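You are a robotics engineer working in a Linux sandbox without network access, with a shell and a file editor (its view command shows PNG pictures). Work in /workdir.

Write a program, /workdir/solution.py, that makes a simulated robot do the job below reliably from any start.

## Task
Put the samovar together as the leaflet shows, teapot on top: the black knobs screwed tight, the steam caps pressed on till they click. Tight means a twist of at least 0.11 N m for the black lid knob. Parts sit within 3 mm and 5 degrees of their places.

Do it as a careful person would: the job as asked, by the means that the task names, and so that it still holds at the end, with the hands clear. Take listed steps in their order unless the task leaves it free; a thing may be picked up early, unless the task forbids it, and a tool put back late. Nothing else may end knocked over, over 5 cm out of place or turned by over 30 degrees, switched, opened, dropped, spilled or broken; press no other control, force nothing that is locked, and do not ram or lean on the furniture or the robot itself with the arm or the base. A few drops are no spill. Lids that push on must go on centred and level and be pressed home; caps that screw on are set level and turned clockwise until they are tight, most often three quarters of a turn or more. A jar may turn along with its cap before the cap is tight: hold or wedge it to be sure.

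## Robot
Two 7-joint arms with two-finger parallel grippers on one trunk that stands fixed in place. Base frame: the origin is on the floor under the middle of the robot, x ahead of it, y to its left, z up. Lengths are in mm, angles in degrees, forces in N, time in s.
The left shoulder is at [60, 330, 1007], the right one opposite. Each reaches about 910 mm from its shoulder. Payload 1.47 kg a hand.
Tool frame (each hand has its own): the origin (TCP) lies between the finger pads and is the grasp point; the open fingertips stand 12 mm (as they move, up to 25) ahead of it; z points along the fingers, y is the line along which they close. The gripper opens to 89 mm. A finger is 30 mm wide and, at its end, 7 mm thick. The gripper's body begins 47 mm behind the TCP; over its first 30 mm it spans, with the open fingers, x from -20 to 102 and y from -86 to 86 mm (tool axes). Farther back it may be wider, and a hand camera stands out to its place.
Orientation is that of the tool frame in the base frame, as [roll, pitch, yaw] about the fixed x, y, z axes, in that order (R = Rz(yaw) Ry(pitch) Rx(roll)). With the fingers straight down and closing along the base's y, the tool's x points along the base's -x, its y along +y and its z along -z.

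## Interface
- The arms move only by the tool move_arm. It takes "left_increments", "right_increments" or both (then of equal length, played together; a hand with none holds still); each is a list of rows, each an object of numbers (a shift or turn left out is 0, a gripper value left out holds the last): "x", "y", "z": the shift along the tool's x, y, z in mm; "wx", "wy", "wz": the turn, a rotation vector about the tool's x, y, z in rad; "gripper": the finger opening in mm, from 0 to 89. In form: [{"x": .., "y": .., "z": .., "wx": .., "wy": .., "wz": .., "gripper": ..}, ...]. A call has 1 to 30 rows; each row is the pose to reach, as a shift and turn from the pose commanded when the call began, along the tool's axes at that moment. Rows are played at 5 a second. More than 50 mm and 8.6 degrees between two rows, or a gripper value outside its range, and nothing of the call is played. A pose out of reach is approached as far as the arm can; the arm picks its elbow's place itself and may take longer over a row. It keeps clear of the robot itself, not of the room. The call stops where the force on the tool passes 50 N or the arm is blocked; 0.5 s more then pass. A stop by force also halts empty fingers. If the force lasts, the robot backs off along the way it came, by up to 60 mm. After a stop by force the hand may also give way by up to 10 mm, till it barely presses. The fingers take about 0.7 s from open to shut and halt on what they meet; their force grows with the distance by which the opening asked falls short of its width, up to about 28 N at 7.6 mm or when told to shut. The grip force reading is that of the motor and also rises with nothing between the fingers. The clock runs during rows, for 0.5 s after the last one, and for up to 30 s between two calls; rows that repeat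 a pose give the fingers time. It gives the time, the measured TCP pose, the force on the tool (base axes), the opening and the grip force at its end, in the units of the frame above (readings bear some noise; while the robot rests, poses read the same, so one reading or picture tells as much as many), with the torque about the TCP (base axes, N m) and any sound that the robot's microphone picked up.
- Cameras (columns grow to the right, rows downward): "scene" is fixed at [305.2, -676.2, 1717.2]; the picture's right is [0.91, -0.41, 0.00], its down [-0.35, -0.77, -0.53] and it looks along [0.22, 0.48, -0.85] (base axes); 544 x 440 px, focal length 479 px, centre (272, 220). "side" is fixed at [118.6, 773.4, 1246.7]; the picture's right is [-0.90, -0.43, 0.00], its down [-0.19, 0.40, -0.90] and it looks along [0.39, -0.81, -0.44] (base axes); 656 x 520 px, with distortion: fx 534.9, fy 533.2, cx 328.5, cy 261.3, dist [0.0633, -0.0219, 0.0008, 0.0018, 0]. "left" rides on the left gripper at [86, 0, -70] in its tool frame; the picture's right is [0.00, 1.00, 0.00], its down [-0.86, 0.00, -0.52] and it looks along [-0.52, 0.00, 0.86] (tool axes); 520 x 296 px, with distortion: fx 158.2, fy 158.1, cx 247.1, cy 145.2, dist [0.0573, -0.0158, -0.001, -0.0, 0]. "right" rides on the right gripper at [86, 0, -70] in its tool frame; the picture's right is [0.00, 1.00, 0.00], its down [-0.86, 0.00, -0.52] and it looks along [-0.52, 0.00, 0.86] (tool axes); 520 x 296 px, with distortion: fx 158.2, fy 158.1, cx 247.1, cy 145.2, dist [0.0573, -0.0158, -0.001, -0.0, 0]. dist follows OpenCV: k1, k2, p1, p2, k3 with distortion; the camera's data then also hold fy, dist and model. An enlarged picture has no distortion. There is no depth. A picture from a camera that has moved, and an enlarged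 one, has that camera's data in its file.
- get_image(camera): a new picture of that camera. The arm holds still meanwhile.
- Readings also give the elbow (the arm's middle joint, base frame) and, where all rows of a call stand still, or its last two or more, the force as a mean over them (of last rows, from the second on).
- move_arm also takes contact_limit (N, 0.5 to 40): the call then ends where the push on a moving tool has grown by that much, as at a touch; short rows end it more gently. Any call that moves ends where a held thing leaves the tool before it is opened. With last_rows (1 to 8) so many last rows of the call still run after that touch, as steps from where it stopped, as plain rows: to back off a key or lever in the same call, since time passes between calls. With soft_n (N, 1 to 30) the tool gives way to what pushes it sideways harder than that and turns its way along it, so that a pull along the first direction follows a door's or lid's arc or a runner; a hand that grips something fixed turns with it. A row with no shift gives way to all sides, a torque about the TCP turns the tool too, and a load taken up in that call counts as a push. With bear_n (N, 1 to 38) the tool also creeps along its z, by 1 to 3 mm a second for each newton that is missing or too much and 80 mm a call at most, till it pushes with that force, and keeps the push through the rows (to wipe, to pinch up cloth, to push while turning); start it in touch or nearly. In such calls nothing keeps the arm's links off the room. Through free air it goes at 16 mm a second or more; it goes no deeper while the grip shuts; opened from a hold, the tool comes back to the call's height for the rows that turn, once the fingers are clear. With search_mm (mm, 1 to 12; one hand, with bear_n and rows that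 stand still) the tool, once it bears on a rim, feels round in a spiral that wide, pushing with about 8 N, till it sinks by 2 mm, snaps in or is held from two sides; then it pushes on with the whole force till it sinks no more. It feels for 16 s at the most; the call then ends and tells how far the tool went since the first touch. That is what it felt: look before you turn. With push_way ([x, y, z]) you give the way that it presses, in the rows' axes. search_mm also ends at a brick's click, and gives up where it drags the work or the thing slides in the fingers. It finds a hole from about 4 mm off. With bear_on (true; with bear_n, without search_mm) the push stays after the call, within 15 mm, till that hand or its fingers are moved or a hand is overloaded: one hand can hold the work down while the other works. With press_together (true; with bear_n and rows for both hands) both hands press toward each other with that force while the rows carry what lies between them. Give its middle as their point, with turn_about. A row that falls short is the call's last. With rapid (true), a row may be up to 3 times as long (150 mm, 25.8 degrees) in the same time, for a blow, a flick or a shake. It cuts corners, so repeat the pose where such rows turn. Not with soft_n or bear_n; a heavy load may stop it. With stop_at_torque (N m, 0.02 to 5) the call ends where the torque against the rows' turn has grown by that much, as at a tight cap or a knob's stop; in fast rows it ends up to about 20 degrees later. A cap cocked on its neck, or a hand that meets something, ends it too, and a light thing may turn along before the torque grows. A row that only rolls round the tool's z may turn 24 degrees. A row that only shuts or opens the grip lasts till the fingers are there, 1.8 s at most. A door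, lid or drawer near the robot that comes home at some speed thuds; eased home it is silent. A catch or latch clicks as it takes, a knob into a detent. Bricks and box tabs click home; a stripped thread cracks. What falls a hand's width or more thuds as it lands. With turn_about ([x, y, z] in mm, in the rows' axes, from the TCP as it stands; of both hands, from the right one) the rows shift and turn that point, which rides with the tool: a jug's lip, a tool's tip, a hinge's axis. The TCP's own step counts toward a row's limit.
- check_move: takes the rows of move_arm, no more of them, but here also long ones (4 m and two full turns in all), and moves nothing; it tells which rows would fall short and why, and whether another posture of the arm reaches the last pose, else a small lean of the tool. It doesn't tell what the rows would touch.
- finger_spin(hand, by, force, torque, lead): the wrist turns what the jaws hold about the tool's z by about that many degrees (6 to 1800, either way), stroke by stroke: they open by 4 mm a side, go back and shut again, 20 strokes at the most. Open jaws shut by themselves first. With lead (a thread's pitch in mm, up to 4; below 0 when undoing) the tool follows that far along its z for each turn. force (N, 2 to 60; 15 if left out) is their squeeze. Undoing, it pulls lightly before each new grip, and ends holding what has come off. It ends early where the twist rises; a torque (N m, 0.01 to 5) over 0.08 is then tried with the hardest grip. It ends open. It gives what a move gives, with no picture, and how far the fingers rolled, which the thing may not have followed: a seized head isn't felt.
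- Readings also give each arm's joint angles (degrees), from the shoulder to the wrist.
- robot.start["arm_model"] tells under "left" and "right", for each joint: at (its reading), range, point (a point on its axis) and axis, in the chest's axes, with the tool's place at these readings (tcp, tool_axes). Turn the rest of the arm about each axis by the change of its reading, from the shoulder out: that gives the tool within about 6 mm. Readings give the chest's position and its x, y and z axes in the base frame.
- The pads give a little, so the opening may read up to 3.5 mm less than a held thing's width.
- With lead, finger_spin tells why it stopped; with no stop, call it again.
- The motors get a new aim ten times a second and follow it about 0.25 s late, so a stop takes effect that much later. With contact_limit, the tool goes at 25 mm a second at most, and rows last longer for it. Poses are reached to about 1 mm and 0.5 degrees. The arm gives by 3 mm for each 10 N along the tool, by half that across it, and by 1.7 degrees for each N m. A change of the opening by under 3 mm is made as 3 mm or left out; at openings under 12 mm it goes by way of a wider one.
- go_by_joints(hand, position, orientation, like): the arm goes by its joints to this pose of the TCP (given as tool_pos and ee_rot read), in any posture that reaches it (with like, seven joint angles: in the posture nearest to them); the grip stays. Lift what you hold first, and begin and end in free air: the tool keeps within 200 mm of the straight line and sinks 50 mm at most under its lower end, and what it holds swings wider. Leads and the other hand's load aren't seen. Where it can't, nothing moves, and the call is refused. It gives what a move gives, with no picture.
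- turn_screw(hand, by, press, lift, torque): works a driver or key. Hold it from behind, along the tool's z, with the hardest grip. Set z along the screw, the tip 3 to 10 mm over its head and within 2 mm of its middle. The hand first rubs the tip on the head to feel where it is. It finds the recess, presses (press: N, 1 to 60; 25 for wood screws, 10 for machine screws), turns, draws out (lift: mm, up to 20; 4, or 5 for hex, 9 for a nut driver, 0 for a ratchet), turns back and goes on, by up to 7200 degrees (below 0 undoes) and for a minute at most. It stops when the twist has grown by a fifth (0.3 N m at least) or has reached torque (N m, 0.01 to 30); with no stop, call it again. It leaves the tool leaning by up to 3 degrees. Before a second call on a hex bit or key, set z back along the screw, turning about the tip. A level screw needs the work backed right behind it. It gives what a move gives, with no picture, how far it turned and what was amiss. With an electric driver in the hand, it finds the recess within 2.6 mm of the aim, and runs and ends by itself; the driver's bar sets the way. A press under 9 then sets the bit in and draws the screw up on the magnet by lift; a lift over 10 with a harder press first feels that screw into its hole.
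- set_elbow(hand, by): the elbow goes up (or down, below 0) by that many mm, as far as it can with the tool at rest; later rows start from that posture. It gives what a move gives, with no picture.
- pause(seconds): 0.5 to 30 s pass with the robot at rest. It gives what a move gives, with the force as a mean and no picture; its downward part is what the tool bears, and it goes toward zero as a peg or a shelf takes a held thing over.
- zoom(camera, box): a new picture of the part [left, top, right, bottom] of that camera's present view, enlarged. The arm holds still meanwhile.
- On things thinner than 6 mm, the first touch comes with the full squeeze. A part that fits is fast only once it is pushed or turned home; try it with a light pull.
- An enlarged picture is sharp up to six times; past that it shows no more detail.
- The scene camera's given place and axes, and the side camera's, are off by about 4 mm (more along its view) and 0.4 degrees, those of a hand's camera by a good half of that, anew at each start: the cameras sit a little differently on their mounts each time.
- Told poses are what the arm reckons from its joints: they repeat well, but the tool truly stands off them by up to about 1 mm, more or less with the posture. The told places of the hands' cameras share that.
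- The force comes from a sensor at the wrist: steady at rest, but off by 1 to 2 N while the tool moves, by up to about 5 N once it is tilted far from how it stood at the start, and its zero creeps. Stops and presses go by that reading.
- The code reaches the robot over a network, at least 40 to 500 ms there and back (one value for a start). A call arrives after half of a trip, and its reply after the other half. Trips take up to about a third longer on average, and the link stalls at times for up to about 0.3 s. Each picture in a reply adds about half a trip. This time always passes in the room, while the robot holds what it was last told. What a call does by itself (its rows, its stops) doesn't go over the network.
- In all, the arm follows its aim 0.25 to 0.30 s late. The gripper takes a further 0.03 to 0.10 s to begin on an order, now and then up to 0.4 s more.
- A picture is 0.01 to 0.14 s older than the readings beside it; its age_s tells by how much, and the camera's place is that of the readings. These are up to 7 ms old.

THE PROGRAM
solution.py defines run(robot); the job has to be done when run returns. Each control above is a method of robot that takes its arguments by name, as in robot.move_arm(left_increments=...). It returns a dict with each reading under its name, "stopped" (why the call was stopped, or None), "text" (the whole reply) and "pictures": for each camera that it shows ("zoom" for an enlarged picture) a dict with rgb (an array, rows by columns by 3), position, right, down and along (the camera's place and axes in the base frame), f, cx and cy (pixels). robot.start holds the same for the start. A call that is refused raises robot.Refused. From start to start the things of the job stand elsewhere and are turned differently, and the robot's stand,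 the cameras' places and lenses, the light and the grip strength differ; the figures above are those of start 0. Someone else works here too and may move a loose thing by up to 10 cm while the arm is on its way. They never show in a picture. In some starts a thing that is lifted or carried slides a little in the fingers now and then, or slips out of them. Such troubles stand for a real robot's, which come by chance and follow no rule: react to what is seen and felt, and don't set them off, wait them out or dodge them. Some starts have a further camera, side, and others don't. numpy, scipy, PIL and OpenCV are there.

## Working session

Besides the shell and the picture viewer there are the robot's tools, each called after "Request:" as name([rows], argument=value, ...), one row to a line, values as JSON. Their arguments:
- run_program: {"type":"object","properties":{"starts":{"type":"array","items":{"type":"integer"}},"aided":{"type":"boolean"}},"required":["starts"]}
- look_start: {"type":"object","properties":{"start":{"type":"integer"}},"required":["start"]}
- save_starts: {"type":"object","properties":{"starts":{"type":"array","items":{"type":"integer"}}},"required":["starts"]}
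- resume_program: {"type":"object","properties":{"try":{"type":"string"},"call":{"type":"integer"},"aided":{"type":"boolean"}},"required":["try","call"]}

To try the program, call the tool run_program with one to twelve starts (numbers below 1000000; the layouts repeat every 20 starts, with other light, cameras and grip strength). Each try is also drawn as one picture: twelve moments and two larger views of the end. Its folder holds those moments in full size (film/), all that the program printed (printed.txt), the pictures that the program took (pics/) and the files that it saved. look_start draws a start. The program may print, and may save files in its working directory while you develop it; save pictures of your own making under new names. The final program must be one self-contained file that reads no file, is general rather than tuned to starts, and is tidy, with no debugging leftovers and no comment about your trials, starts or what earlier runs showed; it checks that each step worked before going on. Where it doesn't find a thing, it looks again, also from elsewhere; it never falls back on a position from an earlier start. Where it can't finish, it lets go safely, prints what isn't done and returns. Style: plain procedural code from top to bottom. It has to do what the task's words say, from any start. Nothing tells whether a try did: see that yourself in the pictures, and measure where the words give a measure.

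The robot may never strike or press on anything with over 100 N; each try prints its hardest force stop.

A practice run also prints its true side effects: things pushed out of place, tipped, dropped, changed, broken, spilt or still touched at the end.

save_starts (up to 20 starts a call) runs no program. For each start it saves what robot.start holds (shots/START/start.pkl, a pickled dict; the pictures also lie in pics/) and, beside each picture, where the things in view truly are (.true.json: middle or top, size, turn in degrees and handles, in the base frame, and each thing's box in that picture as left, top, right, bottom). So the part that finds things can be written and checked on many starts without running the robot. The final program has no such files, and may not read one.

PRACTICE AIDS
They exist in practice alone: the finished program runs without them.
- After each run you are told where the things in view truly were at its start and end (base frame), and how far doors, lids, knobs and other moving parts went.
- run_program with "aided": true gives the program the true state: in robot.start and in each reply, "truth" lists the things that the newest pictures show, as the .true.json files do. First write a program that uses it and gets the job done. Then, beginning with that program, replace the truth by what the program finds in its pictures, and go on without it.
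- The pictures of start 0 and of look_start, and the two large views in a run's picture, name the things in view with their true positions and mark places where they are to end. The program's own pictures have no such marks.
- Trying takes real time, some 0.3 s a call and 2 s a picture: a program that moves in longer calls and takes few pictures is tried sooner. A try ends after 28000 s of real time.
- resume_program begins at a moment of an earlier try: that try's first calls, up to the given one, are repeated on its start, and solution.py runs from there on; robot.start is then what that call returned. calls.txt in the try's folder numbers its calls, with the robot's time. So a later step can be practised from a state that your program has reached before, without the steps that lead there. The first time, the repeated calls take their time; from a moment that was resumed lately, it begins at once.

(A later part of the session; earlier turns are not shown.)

Request:
run_program(starts=[117,135,136,137,138,139,140,141,142,143,144,145])

```text
start 117: the program ran to its end; ended at 1441 s after 675 calls; force stops 0; side effects: none; picture: runs/039_start117/film.png
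truly, at the start (base frame, mm): ash pan middle [469.0, -161.0, 749.0], turned -87.0 degrees; samovar tap plug middle [218.0, -75.0, 769.0], turned 2.0 degrees; copper fire tube middle [582.0, 186.0, 812.0], turned -58.0 degrees; charcoal basket middle [450.0, 215.0, 796.0], turned 176.0 degrees; brass samovar lid middle [324.0, 350.0, 755.0], turned 176.0 degrees; brass teapot crown middle [655.0, 313.0, 765.0], turned -84.0 degrees; green teapot middle [241.0, -274.0, 771.0], turned 16.0 degrees; tea strainer middle [443.0, -364.0, 762.0], turned 105.0 degrees; green teapot lid middle [384.0, -188.0, 755.0], turned -104.0 degrees; black lid knob middle [222.0, 231.0, 753.0], turned -155.0 degrees; black lid knob middle [215.0, 397.0, 753.0], turned 109.0 degrees; copper steam cap middle [520.0, 339.0, 748.0], turned -61.0 degrees; copper steam cap middle [230.0, 66.0, 748.0], turned -166.0 degrees; brass samovar boiler middle [408.0, 40.0, 827.0], turned -90.0 degrees; samovar leaflet middle [637.0, -324.0, 873.0], turned -91.0 degrees
truly, at the end (base frame, mm): ash pan middle [445.0, 5.0, 762.0], turned -90.0 degrees; samovar tap plug middle [337.0, 40.0, 845.0], turned -91.0 degrees; copper fire tube middle [445.0, 40.0, 882.0], turned -48.0 degrees; charcoal basket middle [445.0, 40.0, 911.0], turned 137.0 degrees; brass samovar lid middle [445.0, 40.0, 923.0], turned 90.0 degrees; brass teapot crown middle [444.0, 40.0, 963.0], turned 133.0 degrees; green teapot middle [445.0, 40.0, 1005.0], turned -90.0 degrees; tea strainer middle [446.0, 40.0, 1025.0], turned 142.0 degrees; green teapot lid middle [446.0, 39.0, 1055.0], turned -147.0 degrees; black lid knob middle [445.0, -8.0, 933.0], turned 158.0 degrees; black lid knob middle [445.0, 88.0, 933.0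], turned 143.0 degrees; copper steam cap middle [493.0, 40.0, 927.0], turned -68.0 degrees; copper steam cap middle [397.0, 40.0, 927.0], turned -13.0 degrees; foil-wrapped kebab middle [235.0, -850.0, 755.0], turned -6.0 degrees
Trouble with the ash pan: it is not to be seen in its seat
Trouble with the ash pan: it is not where it was
Trouble with the lid knob: stopped in row 15 (left hand): the held thing left the tool
Done: the samovar is put together.

start 135: the program ran to its end; ended at 1163 s after 589 calls; force stops 0; side effects: none; picture: runs/039_start135/film.png
truly, at the start (base frame, mm): ash pan middle [498.0, -316.0, 749.0], turned -109.0 degrees; samovar tap plug middle [269.0, -116.0, 769.0], turned 3.0 degrees; copper fire tube middle [356.0, 289.0, 812.0], turned 133.0 degrees; charcoal basket middle [298.0, 81.0, 796.0], turned 98.0 degrees; brass samovar lid middle [635.0, 141.0, 755.0], turned 155.0 degrees; brass teapot crown middle [550.0, 303.0, 765.0], turned -23.0 degrees; green teapot middle [340.0, -312.0, 771.0], turned -160.0 degrees; tea strainer middle [509.0, -479.0, 762.0], turned -30.0 degrees; green teapot lid middle [412.0, -540.0, 755.0], turned 60.0 degrees; black lid knob middle [297.0, 354.0, 753.0], turned 78.0 degrees; black lid knob middle [424.0, 260.0, 753.0], turned -135.0 degrees; copper steam cap middle [393.0, 86.0, 748.0], turned 117.0 degrees; copper steam cap middle [427.0, 387.0, 748.0], turned -54.0 degrees; brass samovar boiler middle [458.0, -60.0, 827.0], turned -90.0 degrees; samovar leaflet middle [694.0, -390.0, 873.0], turned -90.0 degrees
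truly, at the end (base frame, mm): ash pan middle [495.0, -95.0, 762.0], turned -90.0 degrees; samovar tap plug middle [387.0, -60.0, 845.0], turned -90.0 degrees; copper fire tube middle [495.0, -60.0, 882.0], turned 20.0 degrees; charcoal basket middle [495.0, -60.0, 911.0], turned 90.0 degrees; brass samovar lid middle [496.0, -60.0, 923.0], turned -89.0 degrees; brass teapot crown middle [496.0, -60.0, 963.0], turned -26.0 degrees; green teapot middle [496.0, -59.0, 1005.0], turned -89.0 degrees; tea strainer middle [495.0, -59.0, 1025.0], turned -124.0 degrees; green teapot lid middle [495.0, -59.0, 1055.0], turned -21.0 degrees; black lid knob middle [495.0, -12.0, 933.0], turned 166.0 degrees; black lid knob middle [496.0, -108.0, 933.0], turned 66.0 degrees; copper steam cap middle [448.0, -60.0, 927.0], turned -72.0 degrees; copper steam cap middle [544.0, -59.0, 927.0], turned -148.0 degrees
Done: the samovar is put together.

start 136: the program ran to its end; ended at 1439 s after 748 calls; force stops 0; side effects: none; picture: runs/039_start136/film.png
truly, at the start (base frame, mm): ash pan middle [579.0, -293.0, 749.0], turned -108.0 degrees; samovar tap plug middle [665.0, -280.0, 769.0], turned -130.0 degrees; copper fire tube middle [485.0, -204.0, 812.0], turned 73.0 degrees; charcoal basket middle [633.0, 111.0, 796.0], turned 161.0 degrees; brass samovar lid middle [451.0, 371.0, 755.0], turned -30.0 degrees; brass teapot crown middle [645.0, 295.0, 765.0], turned 30.0 degrees; green teapot middle [456.0, -416.0, 771.0], turned 93.0 degrees; tea strainer middle [591.0, -435.0, 762.0], turned 156.0 degrees; green teapot lid middle [610.0, -554.0, 755.0], turned -2.0 degrees; black lid knob middle [500.0, 175.0, 753.0], turned -137.0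 degrees; black lid knob middle [419.0, 41.0, 753.0], turned -163.0 degrees; copper steam cap middle [535.0, 90.0, 748.0], turned -153.0 degrees; copper steam cap middle [725.0, 65.0, 748.0], turned 120.0 degrees; brass samovar boiler middle [558.0, -60.0, 827.0], turned -90.0 degrees
truly, at the end (base frame, mm): ash pan middle [595.0, -95.0, 762.0], turned -90.0 degrees; samovar tap plug middle [487.0, -60.0, 845.0], turned 89.0 degrees; copper fire tube middle [595.0, -60.0, 882.0], turned 105.0 degrees; charcoal basket middle [595.0, -60.0, 911.0], turned 138.0 degrees; brass samovar lid middle [595.0, -60.0, 923.0], turned 91.0 degrees; brass teapot crown middle [595.0, -59.0, 963.0], turned 25.0 degrees; green teapot middle [595.0, -59.0, 1005.0], turned -89.0 degrees; tea strainer middle [595.0, -60.0, 1025.0], turned -178.0 degrees; green teapot lid middle [595.0, -59.0, 1055.0], turned -39.0 degrees; black lid knob middle [594.0, -12.0, 933.0], turned -43.0 degrees; black lid knob middle [596.0, -108.0, 933.0], turned 124.0 degrees; copper steam cap middle [547.0, -60.0, 927.0], turned -39.0 degrees; copper steam cap middle [643.0, -59.0, 927.0], turned 136.0 degrees
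Trouble with the ash pan: stopped in row 4 (right hand): the held thing left the tool
Trouble with the teapot crown: stopped in row 4 (left hand): the held thing left the tool
Trouble with the teapot crown: stopped in row 3 (left hand): the held thing left the tool
Trouble with the teapot lid: stopped in row 10 (right hand): the held thing left the tool
Trouble with the teapot lid: stopped in row 9 (right hand): the held thing left the tool
Done: the samovar is put together.

start 137: the program ran to its end; ended at 1098 s after 681 calls; force stops 0; side effects: none; picture: runs/039_start137/film.png
truly, at the start (base frame, mm): ash pan middle [469.0, -161.0, 749.0], turned -87.0 degrees; samovar tap plug middle [218.0, -75.0, 769.0], turned 2.0 degrees; copper fire tube middle [582.0, 186.0, 812.0], turned -58.0 degrees; charcoal basket middle [450.0, 215.0, 796.0], turned 176.0 degrees; brass samovar lid middle [324.0, 350.0, 755.0], turned 176.0 degrees; brass teapot crown middle [655.0, 313.0, 765.0], turned -84.0 degrees; green teapot middle [241.0, -274.0, 771.0], turned 16.0 degrees; tea strainer middle [443.0, -364.0, 762.0], turned 105.0 degrees; green teapot lid middle [384.0, -188.0, 755.0], turned -104.0 degrees; black lid knob middle [222.0, 231.0, 753.0], turned -155.0 degrees; black lid knob middle [215.0, 397.0, 753.0], turned 109.0 degrees; copper steam cap middle [520.0, 339.0, 748.0], turned -61.0 degrees; copper steam cap middle [230.0, 66.0, 748.0], turned -166.0 degrees; brass samovar boiler middle [408.0, 40.0, 827.0], turned -90.0 degrees
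truly, at the end (base frame, mm): ash pan middle [446.0, 5.0, 762.0], turned -90.0 degrees; samovar tap plug middle [337.0, 40.0, 845.0], turned -89.0 degrees; copper fire tube middle [445.0, 40.0, 882.0], turned -56.0 degrees; charcoal basket middle [445.0, 40.0, 911.0], turned 135.0 degrees; brass samovar lid middle [445.0, 40.0, 923.0], turned 91.0 degrees; brass teapot crown middle [444.0, 39.0, 963.0], turned 127.0 degrees; green teapot middle [445.0, 39.0, 1005.0], turned -90.0 degrees; tea strainer middle [445.0, 39.0, 1025.0], turned 134.0 degrees; green teapot lid middle [445.0, 39.0, 1055.0], turned -143.0 degrees; black lid knob middle [445.0, 88.0, 933.0], turned -16.0 degrees; black lid knob middle [446.0, -8.0, 933.0], turned 1.0 degrees; copper steam cap middle [397.0, 39.0, 927.0], turned 125.0 degrees; copper steam cap middle [493.0, 40.0, 927.0], turned 174.0 degrees; foil-wrapped kebab middle [235.0, -850.0, 755.0], turned -6.0 degrees
Done: the samovar is put together.

start 138: the program ran to its end; ended at 1138 s after 498 calls; force stops 0; side effects: none; picture: runs/039_start138/film.png
truly, at the start (base frame, mm): ash pan middle [522.0, -158.0, 749.0], turned 82.0 degrees; samovar tap plug middle [347.0, 98.0, 769.0], turned 40.0 degrees; copper fire tube middle [728.0, 54.0, 812.0], turned 29.0 degrees; charcoal basket middle [440.0, 247.0, 796.0], turned 112.0 degrees; brass samovar lid middle [611.0, 388.0, 755.0], turned 166.0 degrees; brass teapot crown middle [421.0, 395.0, 765.0], turned -152.0 degrees; green teapot middle [388.0, -272.0, 771.0], turned -9.0 degrees; tea strainer middle [542.0, -280.0, 762.0], turned 126.0 degrees; green teapot lid middle [429.0, -142.0, 755.0], turned 109.0 degrees; black lid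 knob middle [429.0, 518.0, 753.0], turned 157.0 degrees; black lid knob middle [315.0, 414.0, 753.0], turned -9.0 degrees; copper steam cap middle [365.0, 273.0, 748.0], turned 160.0 degrees; copper steam cap middle [702.0, 132.0, 748.0], turned -135.0 degrees; brass samovar boiler middle [508.0, 90.0, 827.0], turned -90.0 degrees; samovar leaflet middle [734.0, -250.0, 873.0], turned -92.0 degrees
truly, at the end (base frame, mm): ash pan middle [546.0, 55.0, 762.0], turned -90.0 degrees; samovar tap plug middle [437.0, 90.0, 845.0], turned 89.0 degrees; copper fire tube middle [545.0, 90.0, 882.0], turned 38.0 degrees; charcoal basket middle [545.0, 90.0, 911.0], turned 113.0 degrees; brass samovar lid middle [546.0, 90.0, 923.0], turned 91.0 degrees; brass teapot crown middle [546.0, 90.0, 963.0], turned -152.0 degrees; green teapot middle [546.0, 90.0, 1005.0], turned -89.0 degrees; tea strainer middle [546.0, 90.0, 1025.0], turned 164.0 degrees; green teapot lid middle [546.0, 90.0, 1055.0], turned -175.0 degrees; black lid knob middle [546.0, 42.0, 933.0], turned 57.0 degrees; black lid knob middle [545.0, 138.0, 933.0], turned 71.0 degrees; copper steam cap middle [498.0, 89.0, 927.0], turned 3.0 degrees; copper steam cap middle [594.0, 90.0, 927.0], turned 125.0 degrees; foil-wrapped kebab middle [335.0, -800.0, 755.0], turned -6.0 degrees
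Done: the samovar is put together.

start 139: the program ran to its end; ended at 1278 s after 657 calls; force stops 0; side effects: none; picture: runs/039_start139/film.png
truly, at the start (base frame, mm): ash pan middle [582.0, -141.0, 749.0], turned -79.0 degrees; samovar tap plug middle [359.0, -55.0, 769.0], turned -135.0 degrees; copper fire tube middle [346.0, 128.0, 812.0], turned 48.0 degrees; charcoal basket middle [725.0, 299.0, 796.0], turned -158.0 degrees; brass samovar lid middle [421.0, 282.0, 755.0], turned -82.0 degrees; brass teapot crown middle [525.0, 483.0, 765.0], turned 86.0 degrees; green teapot middle [481.0, -281.0, 771.0], turned 9.0 degrees; tea strainer middle [549.0, -416.0, 762.0], turned 119.0 degrees; green teapot lid middle [467.0, -128.0, 755.0], turned 98.0 degrees; black lid knob middle [355.0, -162.0, 753.0], turned -91.0 degrees; black lid knob middle [536.0, 241.0, 753.0], turned -80.0 degrees; copper steam cap middle [342.0, 3.0, 748.0], turned 54.0 degrees; copper steam cap middle [537.0, 307.0, 748.0], turned 134.0 degrees; brass samovar boiler middle [508.0, 40.0, 827.0], turned -90.0 degrees; samovar leaflet middle [744.0, -290.0, 873.0], turned -90.0 degrees
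truly, at the end (base frame, mm): ash pan middle [546.0, 7.0, 762.0], turned -89.0 degrees; samovar tap plug middle [438.0, 40.0, 845.0], turned -88.0 degrees; copper fire tube middle [545.0, 42.0, 883.0], turned 48.0 degrees; charcoal basket middle [545.0, 42.0, 911.0], turned -150.0 degrees; brass samovar lid middle [545.0, 42.0, 923.0], turned -94.0 degrees; brass teapot crown middle [545.0, 42.0, 963.0], turned 89.0 degrees; green teapot middle [546.0, 41.0, 1005.0], turned -90.0 degrees; tea strainer middle [545.0, 41.0, 1025.0], turned 160.0 degrees; green teapot lid middle [545.0, 41.0, 1055.0], turned 173.0 degrees; black lid knob middle [541.0, -6.0, 933.0], turned 85.0 degrees; black lid knob middle [548.0, 90.0, 933.0], turned 2.0 degrees; copper steam cap middle [497.0, 45.0, 927.0], turned -114.0 degrees; copper steam cap middle [592.0, 39.0, 927.0], turned 138.0 degrees; foil-wrapped kebab middle [335.0, -850.0, 755.0], turned -6.0 degrees
Trouble with the ash pan: it is not where it was
Trouble with the lid knob: it does not sit right
Trouble with the lid knob: it does not sit right
Trouble with the steam cap: it is not where it was
Trouble with the steam cap: the fingers met something
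Done: the samovar is put together.

start 140: the program ran to its end; ended at 1136 s after 565 calls; force stops 0; side effects: none; picture: runs/039_start140/film.png
truly, at the start (base frame, mm): ash pan middle [677.0, -276.0, 749.0], turned 72.0 degrees; samovar tap plug middle [504.0, 86.0, 769.0], turned 126.0 degrees; copper fire tube middle [814.0, 159.0, 812.0], turned 115.0 degrees; charcoal basket middle [776.0, 19.0, 796.0], turned -9.0 degrees; brass samovar lid middle [647.0, 170.0, 755.0], turned -104.0 degrees; brass teapot crown middle [586.0, 333.0, 765.0], turned -65.0 degrees; green teapot middle [503.0, -442.0, 771.0], turned -6.0 degrees; tea strainer middle [537.0, -336.0, 762.0], turned -159.0 degrees; green teapot lid middle [562.0, -548.0, 755.0], turned 47.0 degrees; black lid knob middle [423.0, -130.0, 753.0], turned -43.0 degrees; black lid knob middle [478.0, 157.0, 753.0], turned -10.0 degrees; copper steam cap middle [456.0, 403.0, 748.0], turned 154.0 degrees; copper steam cap middle [460.0, 338.0, 748.0], turned -59.0 degrees; brass samovar boiler middle [608.0, -60.0, 827.0], turned -90.0 degrees
truly, at the end (base frame, mm): ash pan middle [646.0, -93.0, 762.0], turned -89.0 degrees; samovar tap plug middle [538.0, -61.0, 845.0], turned 92.0 degrees; copper fire tube middle [645.0, -57.0, 882.0], turned 77.0 degrees; charcoal basket middle [645.0, -57.0, 911.0], turned -43.0 degrees; brass samovar lid middle [645.0, -57.0, 923.0], turned -88.0 degrees; brass teapot crown middle [645.0, -57.0, 963.0], turned -160.0 degrees; green teapot middle [645.0, -56.0, 1005.0], turned -88.0 degrees; tea strainer middle [646.0, -56.0, 1025.0], turned -134.0 degrees; green teapot lid middle [646.0, -56.0, 1055.0], turned 9.0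 degrees; black lid knob middle [647.0, -105.0, 933.0], turned -130.0 degrees; black lid knob middle [644.0, -9.0, 933.0], turned 82.0 degrees; copper steam cap middle [597.0, -59.0, 927.0], turned -33.0 degrees; copper steam cap middle [693.0, -56.0, 927.0], turned -138.0 degrees
Trouble with the teapot lid: stopped in row 12 (right hand): the held thing left the tool
Done: the samovar is put together.

start 141: the program ran to its end; ended at 510 s after 200 calls; force stops 0; side effects: none; picture: runs/039_start141/film.png
truly, at the start (base frame, mm): ash pan middle [585.0, -435.0, 749.0], turned 107.0 degrees; samovar tap plug middle [666.0, -87.0, 769.0], turned 86.0 degrees; copper fire tube middle [708.0, 126.0, 812.0], turned -171.0 degrees; charcoal basket middle [453.0, 340.0, 796.0], turned 76.0 degrees; brass samovar lid middle [467.0, 156.0, 755.0], turned 74.0 degrees; brass teapot crown middle [648.0, 386.0, 765.0], turned -127.0 degrees; green teapot middle [466.0, -313.0, 771.0], turned -102.0 degrees; tea strainer middle [361.0, -502.0, 762.0], turned 40.0 degrees; green teapot lid middle [327.0, -327.0, 755.0], turned -152.0 degrees; black lid knob middle [397.0, -201.0, 753.0], turned 180.0 degrees; black lid knob middle [368.0, 24.0, 753.0], turned -179.0 degrees; copper steam cap middle [343.0, 209.0, 748.0], turned -80.0 degrees; copper steam cap middle [380.0, 291.0, 748.0], turned 68.0 degrees; brass samovar boiler middle [508.0, -60.0, 827.0], turned -90.0 degrees
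truly, at the end (base frame, mm): ash pan middle [585.0, -435.0, 749.0], turned 107.0 degrees; samovar tap plug middle [636.0, -104.0, 751.0], turned -105.0 degrees; copper fire tube middle [708.0, 126.0, 812.0], turned -171.0 degrees; charcoal basket middle [453.0, 340.0, 796.0], turned 76.0 degrees; brass samovar lid middle [467.0, 156.0, 755.0], turned 74.0 degrees; brass teapot crown middle [648.0, 386.0, 765.0], turned -127.0 degrees; green teapot middle [466.0, -313.0, 771.0], turned -102.0 degrees; tea strainer middle [361.0, -502.0, 762.0], turned 40.0 degrees; green teapot lid middle [327.0, -327.0, 755.0], turned -152.0 degrees; black lid knob middle [397.0, -201.0, 753.0], turned 180.0 degrees; black lid knob middle [368.0, 24.0, 753.0], turned -179.0 degrees; copper steam cap middle [343.0, 209.0, 748.0], turned -80.0 degrees; copper steam cap middle [380.0, 291.0, 748.0], turned 68.0 degrees
Trouble with the tap plug: stopped in row 5 (right hand): the held thing left the tool
Trouble with the tap plug: no hand can take it as it lies and bring it to its place
Trouble with the tap plug: no hand can take it as it lies and bring it to its place
Trouble with the tap plug: no hand can take it as it lies and bring it to its place
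Trouble with the tap plug: no hand can take it as it lies and bring it to its place
Trouble with the tap plug: no hand can take it as it lies and bring it to its place
Trouble with the tap plug: no hand can take it as it lies and bring it to its place
Not done: tap plug, ash pan, fire tube, charcoal basket, samovar lid, lid knob, lid knob, steam cap, steam cap

start 142: the program ran to its end; ended at 1065 s after 497 calls; force stops 0; side effects: none; picture: runs/039_start142/film.png
truly, at the start (base frame, mm): ash pan middle [510.0, -173.0, 749.0], turned -81.0 degrees; samovar tap plug middle [444.0, -397.0, 769.0], turned -26.0 degrees; copper fire tube middle [313.0, 331.0, 812.0], turned -76.0 degrees; charcoal basket middle [681.0, 127.0, 796.0], turned 132.0 degrees; brass samovar lid middle [507.0, 252.0, 755.0], turned 17.0 degrees; brass teapot crown middle [488.0, 516.0, 765.0], turned -90.0 degrees; green teapot middle [337.0, -267.0, 771.0], turned 0.0 degrees; tea strainer middle [500.0, -328.0, 762.0], turned -82.0 degrees; green teapot lid middle [282.0, -32.0, 755.0], turned -87.0 degrees; black lid knob middle [283.0, 188.0, 753.0], turned -175.0 degrees; black lid knob middle [356.0, 434.0, 753.0], turned 7.0 degrees; copper steam cap middle [395.0, 234.0, 748.0], turned 43.0 degrees; copper steam cap middle [664.0, 315.0, 748.0], turned 50.0 degrees; brass samovar boiler middle [458.0, 40.0, 827.0], turned -90.0 degrees
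truly, at the end (base frame, mm): ash pan middle [495.0, 6.0, 762.0], turned -90.0 degrees; samovar tap plug middle [387.0, 41.0, 845.0], turned -89.0 degrees; copper fire tube middle [495.0, 41.0, 882.0], turned -54.0 degrees; charcoal basket middle [495.0, 42.0, 911.0], turned 148.0 degrees; brass samovar lid middle [495.0, 41.0, 923.0], turned -88.0 degrees; brass teapot crown middle [495.0, 41.0, 963.0], turned 109.0 degrees; green teapot middle [495.0, 42.0, 1005.0], turned -89.0 degrees; tea strainer middle [495.0, 42.0, 1025.0], turned -59.0 degrees; green teapot lid middle [495.0, 41.0, 1055.0], turned -16.0 degrees; black lid knob middle [496.0, -7.0, 933.0], turned 133.0 degrees; black lid knob middle [493.0, 89.0, 933.0], turned 86.0 degrees; copper steam cap middle [543.0, 43.0, 927.0], turned 49.0 degrees; copper steam cap middle [447.0, 40.0, 927.0], turned -154.0 degrees; foil-wrapped kebab middle [285.0, -850.0, 755.0], turned -6.0 degrees
Done: the samovar is put together.

start 143: the program ran to its end; ended at 920 s after 506 calls; force stops 0; side effects: none; picture: runs/039_start143/film.png
truly, at the start (base frame, mm): ash pan middle [480.0, -336.0, 749.0], turned 170.0 degrees; samovar tap plug middle [502.0, -451.0, 769.0], turned 29.0 degrees; copper fire tube middle [525.0, 389.0, 812.0], turned -17.0 degrees; charcoal basket middle [669.0, 134.0, 796.0], turned 70.0 degrees; brass samovar lid middle [356.0, 197.0, 755.0], turned -88.0 degrees; brass teapot crown middle [621.0, 290.0, 765.0], turned 11.0 degrees; green teapot middle [306.0, -420.0, 771.0], turned 40.0 degrees; tea strainer middle [441.0, -520.0, 762.0], turned -7.0 degrees; green teapot lid middle [299.0, -101.0, 755.0], turned -2.0 degrees; black lid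 knob middle [664.0, 64.0, 753.0], turned -133.0 degrees; black lid knob middle [573.0, 194.0, 753.0], turned 113.0 degrees; copper steam cap middle [601.0, 365.0, 748.0], turned -99.0 degrees; copper steam cap middle [272.0, 35.0, 748.0], turned 14.0 degrees; samovar leaflet middle [694.0, -390.0, 873.0], turned -90.0 degrees; brass samovar boiler middle [458.0, -60.0, 827.0], turned -90.0 degrees
truly, at the end (base frame, mm): ash pan middle [495.0, -95.0, 762.0], turned -90.0 degrees; samovar tap plug middle [387.0, -60.0, 845.0], turned -90.0 degrees; copper fire tube middle [495.0, -60.0, 882.0], turned -11.0 degrees; charcoal basket middle [496.0, -60.0, 911.0], turned 19.0 degrees; brass samovar lid middle [495.0, -60.0, 923.0], turned -90.0 degrees; brass teapot crown middle [495.0, -60.0, 963.0], turned -132.0 degrees; green teapot middle [495.0, -59.0, 1005.0], turned -90.0 degrees; tea strainer middle [495.0, -60.0, 1025.0], turned 83.0 degrees; green teapot lid middle [494.0, -60.0, 1055.0], turned -152.0 degrees; black lid knob middle [494.0, -108.0, 933.0], turned 154.0 degrees; black lid knob middle [495.0, -12.0, 933.0], turned 176.0 degrees; copper steam cap middle [447.0, -60.0, 927.0], turned -25.0 degrees; copper steam cap middle [543.0, -61.0, 927.0], turned 7.0 degrees
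Done: the samovar is put together.

start 144: the program ran to its end; ended at 973 s after 483 calls; force stops 0; side effects: none; picture: runs/039_start144/film.png
truly, at the start (base frame, mm): ash pan middle [549.0, -111.0, 749.0], turned -62.0 degrees; samovar tap plug middle [317.0, 36.0, 769.0], turned 50.0 degrees; copper fire tube middle [604.0, 305.0, 812.0], turned -66.0 degrees; charcoal basket middle [604.0, 226.0, 796.0], turned 1.0 degrees; brass samovar lid middle [395.0, 288.0, 755.0], turned 93.0 degrees; brass teapot crown middle [486.0, 505.0, 765.0], turned -2.0 degrees; green teapot middle [502.0, -341.0, 771.0], turned -153.0 degrees; tea strainer middle [328.0, -178.0, 762.0], turned 160.0 degrees; green teapot lid middle [689.0, 116.0, 755.0], turned -114.0 degrees; black lid knob middle [573.0, 405.0, 753.0], turned 10.0 degrees; black lid knob middle [297.0, -82.0, 753.0], turned -18.0 degrees; copper steam cap middle [326.0, 434.0, 748.0], turned 135.0 degrees; copper steam cap middle [341.0, 145.0, 748.0], turned 19.0 degrees; brass samovar boiler middle [508.0, 90.0, 827.0], turned -90.0 degrees
truly, at the end (base frame, mm): ash pan middle [546.0, 55.0, 762.0], turned -90.0 degrees; samovar tap plug middle [437.0, 90.0, 845.0], turned 89.0 degrees; copper fire tube middle [545.0, 90.0, 883.0], turned -65.0 degrees; charcoal basket middle [544.0, 90.0, 911.0], turned -16.0 degrees; brass samovar lid middle [544.0, 90.0, 923.0], turned -90.0 degrees; brass teapot crown middle [544.0, 90.0, 963.0], turned -152.0 degrees; green teapot middle [543.0, 90.0, 1005.0], turned -90.0 degrees; tea strainer middle [544.0, 90.0, 1025.0], turned 161.0 degrees; green teapot lid middle [545.0, 90.0, 1055.0], turned 22.0 degrees; black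 lid knob middle [545.0, 138.0, 933.0], turned 111.0 degrees; black lid knob middle [544.0, 42.0, 933.0], turned -133.0 degrees; copper steam cap middle [592.0, 90.0, 927.0], turned 109.0 degrees; copper steam cap middle [496.0, 90.0, 927.0], turned -153.0 degrees; foil-wrapped kebab middle [335.0, -800.0, 755.0], turned -6.0 degrees
Done: the samovar is put together.

start 145: the program ran to its end; ended at 945 s after 509 calls; force stops 0; side effects: none; picture: runs/039_start145/film.png
truly, at the start (base frame, mm): ash pan middle [559.0, -261.0, 749.0], turned -96.0 degrees; samovar tap plug middle [356.0, 137.0, 769.0], turned 40.0 degrees; copper fire tube middle [546.0, 332.0, 812.0], turned -97.0 degrees; charcoal basket middle [350.0, 330.0, 796.0], turned -82.0 degrees; brass samovar lid middle [507.0, 204.0, 755.0], turned -115.0 degrees; brass teapot crown middle [524.0, 500.0, 765.0], turned -177.0 degrees; green teapot middle [411.0, -322.0, 771.0], turned -87.0 degrees; tea strainer middle [541.0, -391.0, 762.0], turned -65.0 degrees; green teapot lid middle [320.0, -284.0, 755.0], turned 0.0 degrees; black lid knob middle [362.0, -66.0, 753.0], turned -2.0 degrees; black lid knob middle [426.0, 410.0, 753.0], turned -79.0 degrees; copper steam cap middle [313.0, 278.0, 748.0], turned 54.0 degrees; copper steam cap middle [304.0, 385.0, 748.0], turned 11.0 degrees; brass samovar boiler middle [508.0, -10.0, 827.0], turned -90.0 degrees
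truly, at the end (base frame, mm): ash pan middle [545.0, -45.0, 762.0], turned -90.0 degrees; samovar tap plug middle [437.0, -10.0, 845.0], turned -90.0 degrees; copper fire tube middle [545.0, -10.0, 883.0], turned -161.0 degrees; charcoal basket middle [544.0, -9.0, 911.0], turned 110.0 degrees; brass samovar lid middle [544.0, -9.0, 923.0], turned 91.0 degrees; brass teapot crown middle [544.0, -10.0, 963.0], turned 161.0 degrees; green teapot middle [544.0, -10.0, 1005.0], turned -90.0 degrees; tea strainer middle [544.0, -10.0, 1025.0], turned -55.0 degrees; green teapot lid middle [544.0, -10.0, 1055.0], turned 157.0 degrees; black lid knob middle [545.0, -57.0, 933.0], turned -157.0 degrees; black lid knob middle [543.0, 39.0, 933.0], turned 29.0 degrees; copper steam cap middle [496.0, -10.0, 927.0], turned -114.0 degrees; copper steam cap middle [592.0, -9.0, 927.0], turned 124.0 degrees; foil-wrapped kebab middle [335.0, -900.0, 755.0], turned -6.0 degrees
Trouble with the teapot crown: it is not where it was
Done: the samovar is put together.
```

```bash
cd /workdir; cat show.sh; grep -n "STEP\|Trouble\|== state" runs/039_start139/log.txt | cut -c1-170 | sed -n 1,45p
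```

```text
#!/bin/bash
# show.sh run [from-pattern [to-pattern]]
f=$(ls -d /workdir/runs/$1*)/log.txt
sed -n "/${2:-.}/,/${3:-NEVERMATCH}/p" $f | grep -v "move_arm.* {} p" | cut -c1-${W:-200}
26:  == state 0 at call 65
27:STEP plug final  right [359.1 -50.4 798.9 | az 138.7 lean 0.0] [438.0 40.1 874.5 | az -179.6 lean 0.0] [-13.   6.  27. 115. -12.  71. -32.] real 295
36:  == state 1 at call 83
37:STEP teapot relay  right [482.4 -279.9 815.3 | az -96.9 lean 0.0] [402.4 -319.9 815.3 | az -96.9 lean 0.0] [   2.   20.   48.  106.  -17.   62. -124.] real 329
40:Trouble with the ash pan: it is not where it was
46:STEP pan relay  right [582.2 -135.2 768.3 | az -79.3 lean 12.0] [547.2 -123.7 768.3 | az -89.6 lean 12.0] [-42. -16.  61. 130.   3.  69. -45.] real 405
52:STEP pan final  right [547.8 -192.4 767.2 | az 90.5 lean 62.0] [546.9 -58.7 780.4 | az 90.4 lean 62.0] [-25.  28.  45. 120. -13.  36. 116.] real 430
81:  == state 2 at call 186
82:STEP tube final  left [348.3 128.0 877.0 | az 0.0 lean 0.0] [546.4 39.9 947.0 | az 0.4 lean 0.0] [-48. -19.  -2. 114.  -0.  84.   0.] real 526
91:  == state 3 at call 208
92:STEP basket final  left [723.4 299.6 868.5 | az -7.0 lean 8.0] [544.0 42.5 983.5 | az 0.4 lean 8.0] [ -7.  23.  47.  88. -17.  76.  42.] real 573
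101:  == state 4 at call 229
102:STEP lid final  left [421.2 282.3 775.9 | az 8.2 lean 0.0] [546.7 42.5 943.9 | az 0.4 lean 0.0] [ -0.  12.  37.  96. -13.  68.  41.] real 619
111:  == state 5 at call 248
112:STEP knob final  left [544.9 242.9 775.7 | az 8.0 lean 0.0] [546.1 97.2 955.0 | az 90.6 lean 0.0] [  3.  21.  34.  90. -12.  73.  39.] real 664
129:  == state 6 at call 329
130:STEP knob final  right [355.5 -147.8 776.6 | az 90.0 lean 8.0] [544.9 -14.6 955.9 | az -89.8 lean 8.0] [-78. -21.  23. 114.   8.  85.  -8.] real 1001
144:Trouble with the lid knob: it does not sit right
148:STEP knob final seated right [355.5 -147.8 776.6 | az 90.0 lean 8.0] [545.3 -12.9 955.9 | az -90.2 lean 8.0] [-93. -23.  34. 114.  13.  86. -12.] real 1386
156:Trouble with the lid knob: it does not sit right
160:STEP knob final seated right [355.5 -147.8 776.6 | az 90.0 lean 8.0] [545.3 -12.9 955.9 | az -90.2 lean 8.0] [-89. -22.  31. 113.  11.  86. -11.] real 1450
168:  == state 7 at call 453
169:STEP cap final  left [538.3 307.1 767.4 | az -8.0 lean 0.0] [594.1 45.7 946.7 | az -0.2 lean 0.0] [-29. -19. -17. 114.  -6.  85.   5.] real 1503
180:  == state 8 at call 475
181:STEP cap final  right [346.2 8.9 769.3 | az 60.0 lean 8.0] [495.3 46.9 948.6 | az 175.6 lean 8.0] [-85. -22.  28. 114.  10.  86. -10.] real 1572
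183:Trouble with the steam cap: it is not where it was
189:STEP cap final  right [339.9 5.0 769.3 | az 150.0 lean 8.0] [495.3 46.9 948.6 | az 175.6 lean 8.0] [-99. -25.  38. 114.  15.  87. -15.] real 1659
192:Trouble with the steam cap: the fingers met something
200:STEP cap final  right [345.4 2.6 769.3 | az -15.0 lean 8.0] [495.3 46.9 948.6 | az 175.6 lean 8.0] [-48. -19.  -1. 114.  -0.  85.   0.] real 1758
216:  == state 9 at call 566
217:STEP crown final  left [526.0 483.3 790.1 | az -8.0 lean 0.0] [545.0 41.2 988.1 | az -4.4 lean 0.0] [-14. -22. -29. 114. -11.  86.  10.] real 1840
227:  == state 10 at call 590
228:STEP teapot final  left [396.8 -243.2 817.2 | az 23.2 lean 8.0] [545.0 44.8 1051.2 | az -74.6 lean 8.0] [33. 17. -2. 83.  1. 80. 26.] real 1910
237:  == state 11 at call 610
238:STEP strainer final  right [545.6 -415.7 799.1 | az 4.0 lean 8.0] [544.7 39.0 1062.1 | az 45.4 lean 8.0] [-45. -19.  -4. 114.  -1.  84.   1.] real 1959
247:  == state 12 at call 632
248:STEP teapot lid final  left [467.1 -122.0 781.3 | az -90.0 lean 8.0] [542.4 42.2 1081.3 | az -14.6 lean 8.0] [-33. -20. -14. 114.  -5.  84.   4.] real 2018
```

```bash
cd /workdir; sed -n '52,81p;130,200p' runs/039_start139/log.txt | cut -c1-200
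```

```text
STEP pan final  right [547.8 -192.4 767.2 | az 90.5 lean 62.0] [546.9 -58.7 780.4 | az 90.4 lean 62.0] [-25.  28.  45. 120. -13.  36. 116.] real 430
  fit16 #131 locate pan share 0.78 d[-0.46 -0.55 -0.06  0.    0.   -0.24] -> [546.8 -128.2 739.3 | az -89.8 lean 0.0]
    #133 t302 move_arm right n2 {'contact_limit': 3} p[547.0, -193.1, 767.0] F[-0.9, 0.3, 0.7] T[-0.13, -0.05, -0.1] o32.0 g0.0  
  fit17 #136 check_hold pan share 0.84 d[-0.44 -0.15 -0.45 -0.56  0.4  -0.51] -> [546.6 -128.9 784.1 | az -90.3 lean 0.6]
  fit18 #138 sight pan share 0.73 d[ 0.49 -2.84  0.18  0.    0.   -1.65] -> [547.0 -15.3 761.5 | az -1.7 lean 0.0]
  fit19 #139 check_hold pan share 0.82 d[-0.05 -0.02 -0.   -0.03  0.02 -0.05] -> [547.6 -92.5 752.7 | az -89.8 lean 0.3]
    #142 t311 move_arm right n11 {'contact_limit': 4} p[547.4, -141.8, 780.9] F[-0.9, 0.6, -0.4] T[-0.22, -0.01, -0.03] o16.8 g28.0 stopped in row 2 (right hand): touch 
  caught pan False pull 0.26 lowered 0.1
  fit20 #145 check_hold pan share 0.82 d[-0.51  0.02 -0.24  0.02 -0.05  0.53] -> [547.3 -77.0 752.9 | az -90.6 lean 0.1]
  caught pan False pull 0.17 lowered 0.0
  fit21 #150 sight pan share 0.75 d[-0.06 -0.32  0.29  0.    0.   -0.01] -> [547.0 -15.6 761.6 | az -0.0 lean 0.0]
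  fit22 #151 check_hold pan share 0.81 d[ 0.04 -0.12 -0.09 -0.3   0.03  0.03] -> [547.1 -95.3 752.5 | az -90.5 lean 0.4]
    #154 t323 move_arm right n12 {'contact_limit': 4} p[547.7, -143.4, 779.8] F[-0.8, 0.4, 0.0] T[-0.19, -0.04, -0.09] o16.8 g28.2 stopped in row 3 (right hand): touch 
  caught pan False pull 0.11 lowered 0.0
  fit23 #157 check_hold pan share 0.84 d[ 0.41  0.18  0.01  0.54  0.01 -0.32] -> [548.8 -78.0 752.6 | az -91.7 lean 0.9]
  caught pan False pull 0.61 lowered -0.1
  fit24 #162 sight pan share 0.73 d[1.32 1.39 0.27 0.   0.   0.92] -> [548.3 -14.3 761.6 | az 0.9 lean 0.0]
  fit25 #163 check_hold pan share 0.80 d[-0.06 -0.21 -0.22 -0.62 -0.05 -0.06] -> [548.8 -95.7 752.6 | az -91.7 lean 0.3]
    #166 t336 move_arm right n12 {'contact_limit': 4} p[549.9, -141.5, 781.7] F[-0.7, 1.0, -0.6] T[-0.22, -0.03, -0.06] o16.8 g27.7 stopped in row 3 (right hand): touch 
  caught pan False pull 0.50 lowered 0.2
  fit26 #169 check_hold pan share 0.81 d[-0.62 -0.1   0.26  0.28 -0.    0.58] -> [549.3 -76.7 753.6 | az -90.2 lean 0.1]
  caught pan False pull 0.12 lowered 0.0
  fit27 #174 sight pan share 0.82 d[-0.39  1.18 -0.    0.    0.   -0.01] -> [547.9 -13.1 761.4 | az -0.0 lean 0.0]
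  fit28 #175 check_hold pan share 0.83 d[ 0.03 -0.06 -0.07 -0.17  0.12  0.02] -> [548.2 -94.3 753.9 | az -89.6 lean 0.3]
    #178 t352 move_arm right n11 {'contact_limit': 4} p[548.3, -59.5, 779.3] F[-1.3, 0.0, 0.4] T[-0.17, -0.01, 0.01] o17.2 g27.6 stopped in row 11 (right hand): touch 
  caught pan False pull -0.35 lowered 0.1
  fit29 #182 sight pan share 0.69 d[-1.16  0.01 -0.46  0.    0.    0.75] -> [546.8 -13.1 760.9 | az 0.8 lean 0.0]
  fit30 #183 seen_pose pan share 0.72 d[ 0.43 -0.07 -0.88 -0.14 -0.17  0.17] -> [547.1 5.5 751.7 | az -89.4 lean 0.2]
  fit31 #186 seen_pose pan share 0.78 d[ 1.72 -0.54 -1.11 -0.74  0.07 -0.71] -> [548.3 5.0 751.4 | az -90.3 lean 0.7]
  == state 2 at call 186
STEP knob final  right [355.5 -147.8 776.6 | az 90.0 lean 8.0] [544.9 -14.6 955.9 | az -89.8 lean 8.0] [-78. -21.  23. 114.   8.  85.  -8.] real 1001
  fit57 #334 locate knob share 0.65 d[ 0.67 -4.47  0.14  0.    0.    0.  ] -> [356.1 -161.9 739.5 | az 90.0 lean 0.0]
    #336 t647 move_arm right n2 {'contact_limit': 3} p[355.9, -151.9, 776.4] F[0.7, -0.4, 0.2] T[0.05, 0.11, -0.01] o38.9 g0.1  
  fit58 #339 check_hold knob share 0.76 d[-0.79  0.13  1.21  0.03 -0.07 -0.06] -> [355.2 -161.6 786.4 | az 89.6 lean 0.2]
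  fit59 #342 sight knob share 0.78 d[0.89 1.7  6.46 0.   0.   0.  ] -> [545.5 44.7 928.8 | az 0.0 lean 0.0]
  fit60 #342 fit_spin knob share 0.65 d[ 0.    0.    0.    0.    0.   -0.48] -> [545.5 44.7 928.8 | az -0.5 lean 0.0]
  fit61 #343 check_hold knob share 0.75 d[ 0.01 -0.19  0.19  0.09  0.02 -0.02] -> [544.7 -6.1 944.4 | az -89.7 lean 0.2]
    #346 t664 move_arm right n3 {'contact_limit': 4} p[544.4, -12.6, 963.4] F[0.4, -0.5, 1.0] T[0.07, 0.08, 0.01] o22.8 g28.1 stopped in row 3 (right hand): touch 
  caught knob False pull -0.68 lowered 0.0
    #401 t786 move_arm right n11 {'stop_at_torque': 0.06} p[541.4, -12.3, 960.1] F[0.5, -1.1, 0.4] T[0.07, 0.13, -0.01] o22.8 g27.4 stopped in row 10 (right hand): the torque grew by the amount asked 
  tight after 59 calls [0.03 0.08 0.01] [ 0.29 -0.46 -0.2 ]
  fit62 #409 sight knob share 0.40 d[2.35 2.73 3.85 0.   0.   0.  ] -> [547.9 47.4 926.2 | az 0.0 lean 0.0]
  fit63 #409 fit_spin knob share 0.26 d[ 0.    0.    0.    0.    0.   -1.41] -> [547.9 47.4 926.2 | az -1.4 lean 0.0]
  fit64 #412 seen_pose knob share 0.86 d[-2.44 -1.3   6.02  0.61 -0.22 -0.  ] -> [545.2 -1.9 924.7 | az -90.2 lean 0.6]
Trouble with the lid knob: it does not sit right
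  recover #412
    #413 t799 pause right n0 {'seconds': 1} p[536.1, -16.2, 1007.4] F[0.02, 0.1, 0.31] T[-0.03, 0.02, -0.01] o29.7 g0.0  
    #414 t800 move_arm right n1 {'contact_limit': 12} p[536.1, -16.2, 1007.5] F[-0.1, -0.1, 0.4] T[-0.01, -0.01, -0.01] o29.7 g0.0  
STEP knob final seated right [355.5 -147.8 776.6 | az 90.0 lean 8.0] [545.3 -12.9 955.9 | az -90.2 lean 8.0] [-93. -23.  34. 114.  13.  86. -12.] real 1386
  fit65 #419 locate knob share 0.83 d[-0.24  0.82  5.83  0.74  0.1  -0.  ] -> [545.1 -2.5 924.5 | az -90.2 lean 0.8]
    #421 t818 move_arm right n2 {'contact_limit': 3} p[545.0, -12.5, 961.6] F[-0.1, -0.2, 0.4] T[-0.01, -0.01, 0.0] o38.3 g0.0  
    #423 t823 move_arm right n5 {'stop_at_torque': 0.06} p[545.1, -12.8, 961.7] F[0.5, -0.4, 0.5] T[-0.05, -0.05, -0.03] o22.8 g28.0 stopped in row 2 (right hand): the torque grew by the amount asked 
  tight after 7 calls [0.03 0.04 0.  ] [-0.68 -0.48  0.4 ]
  fit66 #431 sight knob share 0.38 d[-1.51  2.56  2.25  0.    0.    0.  ] -> [546.4 50.0 924.6 | az 0.0 lean 0.0]
  fit67 #431 fit_spin knob share 0.18 d[0.   0.   0.   0.   0.   1.71] -> [546.4 50.0 924.6 | az 1.7 lean 0.0]
  fit68 #434 seen_pose knob share 0.85 d[ 1.05 -1.75  5.41  0.49 -0.08 -0.  ] -> [544.9 -2.5 924.1 | az -90.2 lean 0.5]
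Trouble with the lid knob: it does not sit right
  recover #434
    #435 t836 pause right n0 {'seconds': 1} p[540.8, -19.7, 1008.2] F[-0.22, -0.22, -0.04] T[0.03, -0.02, 0.0] o29.7 g0.1  
    #436 t837 move_arm right n1 {'contact_limit': 12} p[540.3, -18.9, 1008.4] F[-0.3, -0.2, -0.1] T[0.0, -0.01, -0.01] o29.7 g0.1  
STEP knob final seated right [355.5 -147.8 776.6 | az 90.0 lean 8.0] [545.3 -12.9 955.9 | az -90.2 lean 8.0] [-89. -22.  31. 113.  11.  86. -11.] real 1450
  fit69 #441 locate knob share 0.82 d[-1.34 -1.44  0.17  0.41  0.67 -0.  ] -> [544.0 -4.7 918.8 | az -90.2 lean 0.8]
    #443 t854 move_arm right n2 {'contact_limit': 3} p[544.1, -14.5, 956.0] F[0.0, -0.2, 0.4] T[0.0, 0.01, 0.01] o38.3 g0.1  
    #445 t860 move_arm right n5 {'stop_at_torque': 0.06} p[543.7, -14.6, 955.9] F[0.4, -0.7, 1.0] T[0.0, 0.05, -0.01] o22.8 g28.7 stopped in row 2 (right hand): the torque grew by the amount asked 
  tight after 4 calls [0.03 0.02 0.  ] [-0.71 -0.51  0.45]
  fit70 #450 sight knob share 0.44 d[-0.27 -4.07 -2.65  0.    0.    0.  ] -> [546.1 45.9 919.7 | az 0.0 lean 0.0]
  fit71 #450 fit_spin knob share 0.14 d[ 0.    0.    0.    0.    0.   -1.95] -> [546.1 45.9 919.7 | az -1.9 lean 0.0]
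  fit72 #453 seen_pose knob share 0.80 d[-2.07  2.01  0.37  0.34  0.56 -0.  ] -> [543.0 -5.4 919.0 | az -90.2 lean 0.7]
  == state 7 at call 453
STEP cap final  left [538.3 307.1 767.4 | az -8.0 lean 0.0] [594.1 45.7 946.7 | az -0.2 lean 0.0] [-29. -19. -17. 114.  -6.  85.   5.] real 1503
  fit73 #457 locate cap share 0.78 d[-1.64  0.48  0.01  0.    0.    0.  ] -> [536.7 307.6 739.4 | az -8.0 lean 0.0]
    #459 t887 move_arm left n2 {'contact_limit': 3} p[536.3, 307.6, 767.9] F[0.4, 0.1, -0.1] T[-0.02, 0.07, 0.0] o30.4 g0.0  
  fit74 #462 check_hold cap share 0.71 d[-0.39 -0.03  0.16  0.1  -0.03  0.  ] -> [536.2 306.9 783.6 | az -8.0 lean 0.0]
  fit75 #464 sight cap share 0.84 d[ 0.08 -3.01 -0.42  0.    0.    0.  ] -> [546.2 42.9 921.9 | az 0.0 lean 0.0]
  fit76 #464 fit_spin cap share 0.48 d[ 0.    0.    0.    0.    0.   -4.19] -> [546.2 42.9 921.9 | az -4.2 lean 0.0]
  fit77 #465 check_hold cap share 0.64 d[ 0.08  0.    0.12  0.02  0.12 -0.  ] -> [593.3 45.9 941.4 | az -0.5 lean 0.2]
    #468 t899 move_arm left n3 {'contact_limit': 4} p[594.0, 38.9, 948.0] F[0.1, 0.1, 0.7] T[0.0, 0.02, -0.01] o15.8 g27.8 stopped in row 3 (left hand): touch 
  caught cap False pull -0.60 lowered 0.0
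    #471 t903 move_arm left n7 {'contact_limit': 24} p[593.5, 39.2, 946.7] F[-3.2, 1.5, 11.7] T[0.02, 0.14, 0.0] o15.8 g28.4  {'heard': 'snap'}
  fit78 #475 seen_pose cap share 0.74 d[-0.68  0.21  0.01  0.21 -0.07  0.  ] -> [593.4 39.4 918.7 | az -4.4 lean 0.2]
  == state 8 at call 475
STEP cap final  right [346.2 8.9 769.3 | az 60.0 lean 8.0] [495.3 46.9 948.6 | az 175.6 lean 8.0] [-85. -22.  28. 114.  10.  86. -10.] real 1572
  fit79 #480 locate cap share 0.44 d[-4.14 -3.04  0.04  0.    0.    0.  ] -> [340.5 3.2 739.4 | az 60.0 lean 0.0]
Trouble with the steam cap: it is not where it was
  recover #480
    #481 t927 pause right n0 {'seconds': 1} p[348.3, 10.5, 801.2] F[0.36, 0.1, -0.05] T[-0.04, 0.06, -0.01] o32.7 g0.1  
  look_for cap 8 True [343.6 4.3 753.5 | az -113.0 lean 36.0] L144 2s
  look_for cap 2 True [342.6 3.4 739.4 | az 0.0 lean 0.0] L0 1s
  stock81 #506 missing []
STEP cap final  right [339.9 5.0 769.3 | az 150.0 lean 8.0] [495.3 46.9 948.6 | az 175.6 lean 8.0] [-99. -25.  38. 114.  15.  87. -15.] real 1659
  fit82 #511 locate cap share 0.48 d[3.49 0.49 0.05 0.   0.   0.  ] -> [346.1 3.9 739.4 | az 150.0 lean 0.0]
    #513 t1004 move_arm right n2 {'contact_limit': 3} p[343.2, 5.7, 770.1] F[-0.4, -0.5, 0.5] T[0.04, -0.05, 0.01] o32.0 g0.1 stopped in row 2 (right hand): touch 
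Trouble with the steam cap: the fingers met something
  recover #513
    #514 t1006 pause right n0 {'seconds': 1} p[343.2, 5.7, 770.1] F[-0.33, -0.4, 0.28] T[0.03, -0.02, 0.01] o32.0 g0.2  
    #515 t1008 move_arm right n2 {'contact_limit': 12} p[340.5, 7.2, 801.7] F[0.0, -0.6, -0.1] T[0.07, 0.0, 0.0] o32.0 g0.0  
    #518 t1018 go_by_joints right n0 {'hand': 'right', 'position': [304.9, -621.4, 1098.9], 'orientation': [-179.79999999999998, 0.09999999999999377, -50.100000000000016], 'like': [-50, -25, 0, 115, 0
  look_for cap 8 True [347.6 7.3 753.5 | az 8.5 lean 36.1] L144 2s
  look_for cap 2 True [342.5 3.4 739.4 | az 0.0 lean 0.0] L0 1s
  stock84 #542 missing []
STEP cap final  right [345.4 2.6 769.3 | az -15.0 lean 8.0] [495.3 46.9 948.6 | az 175.6 lean 8.0] [-48. -19.  -1. 114.  -0.  85.   0.] real 1758
```

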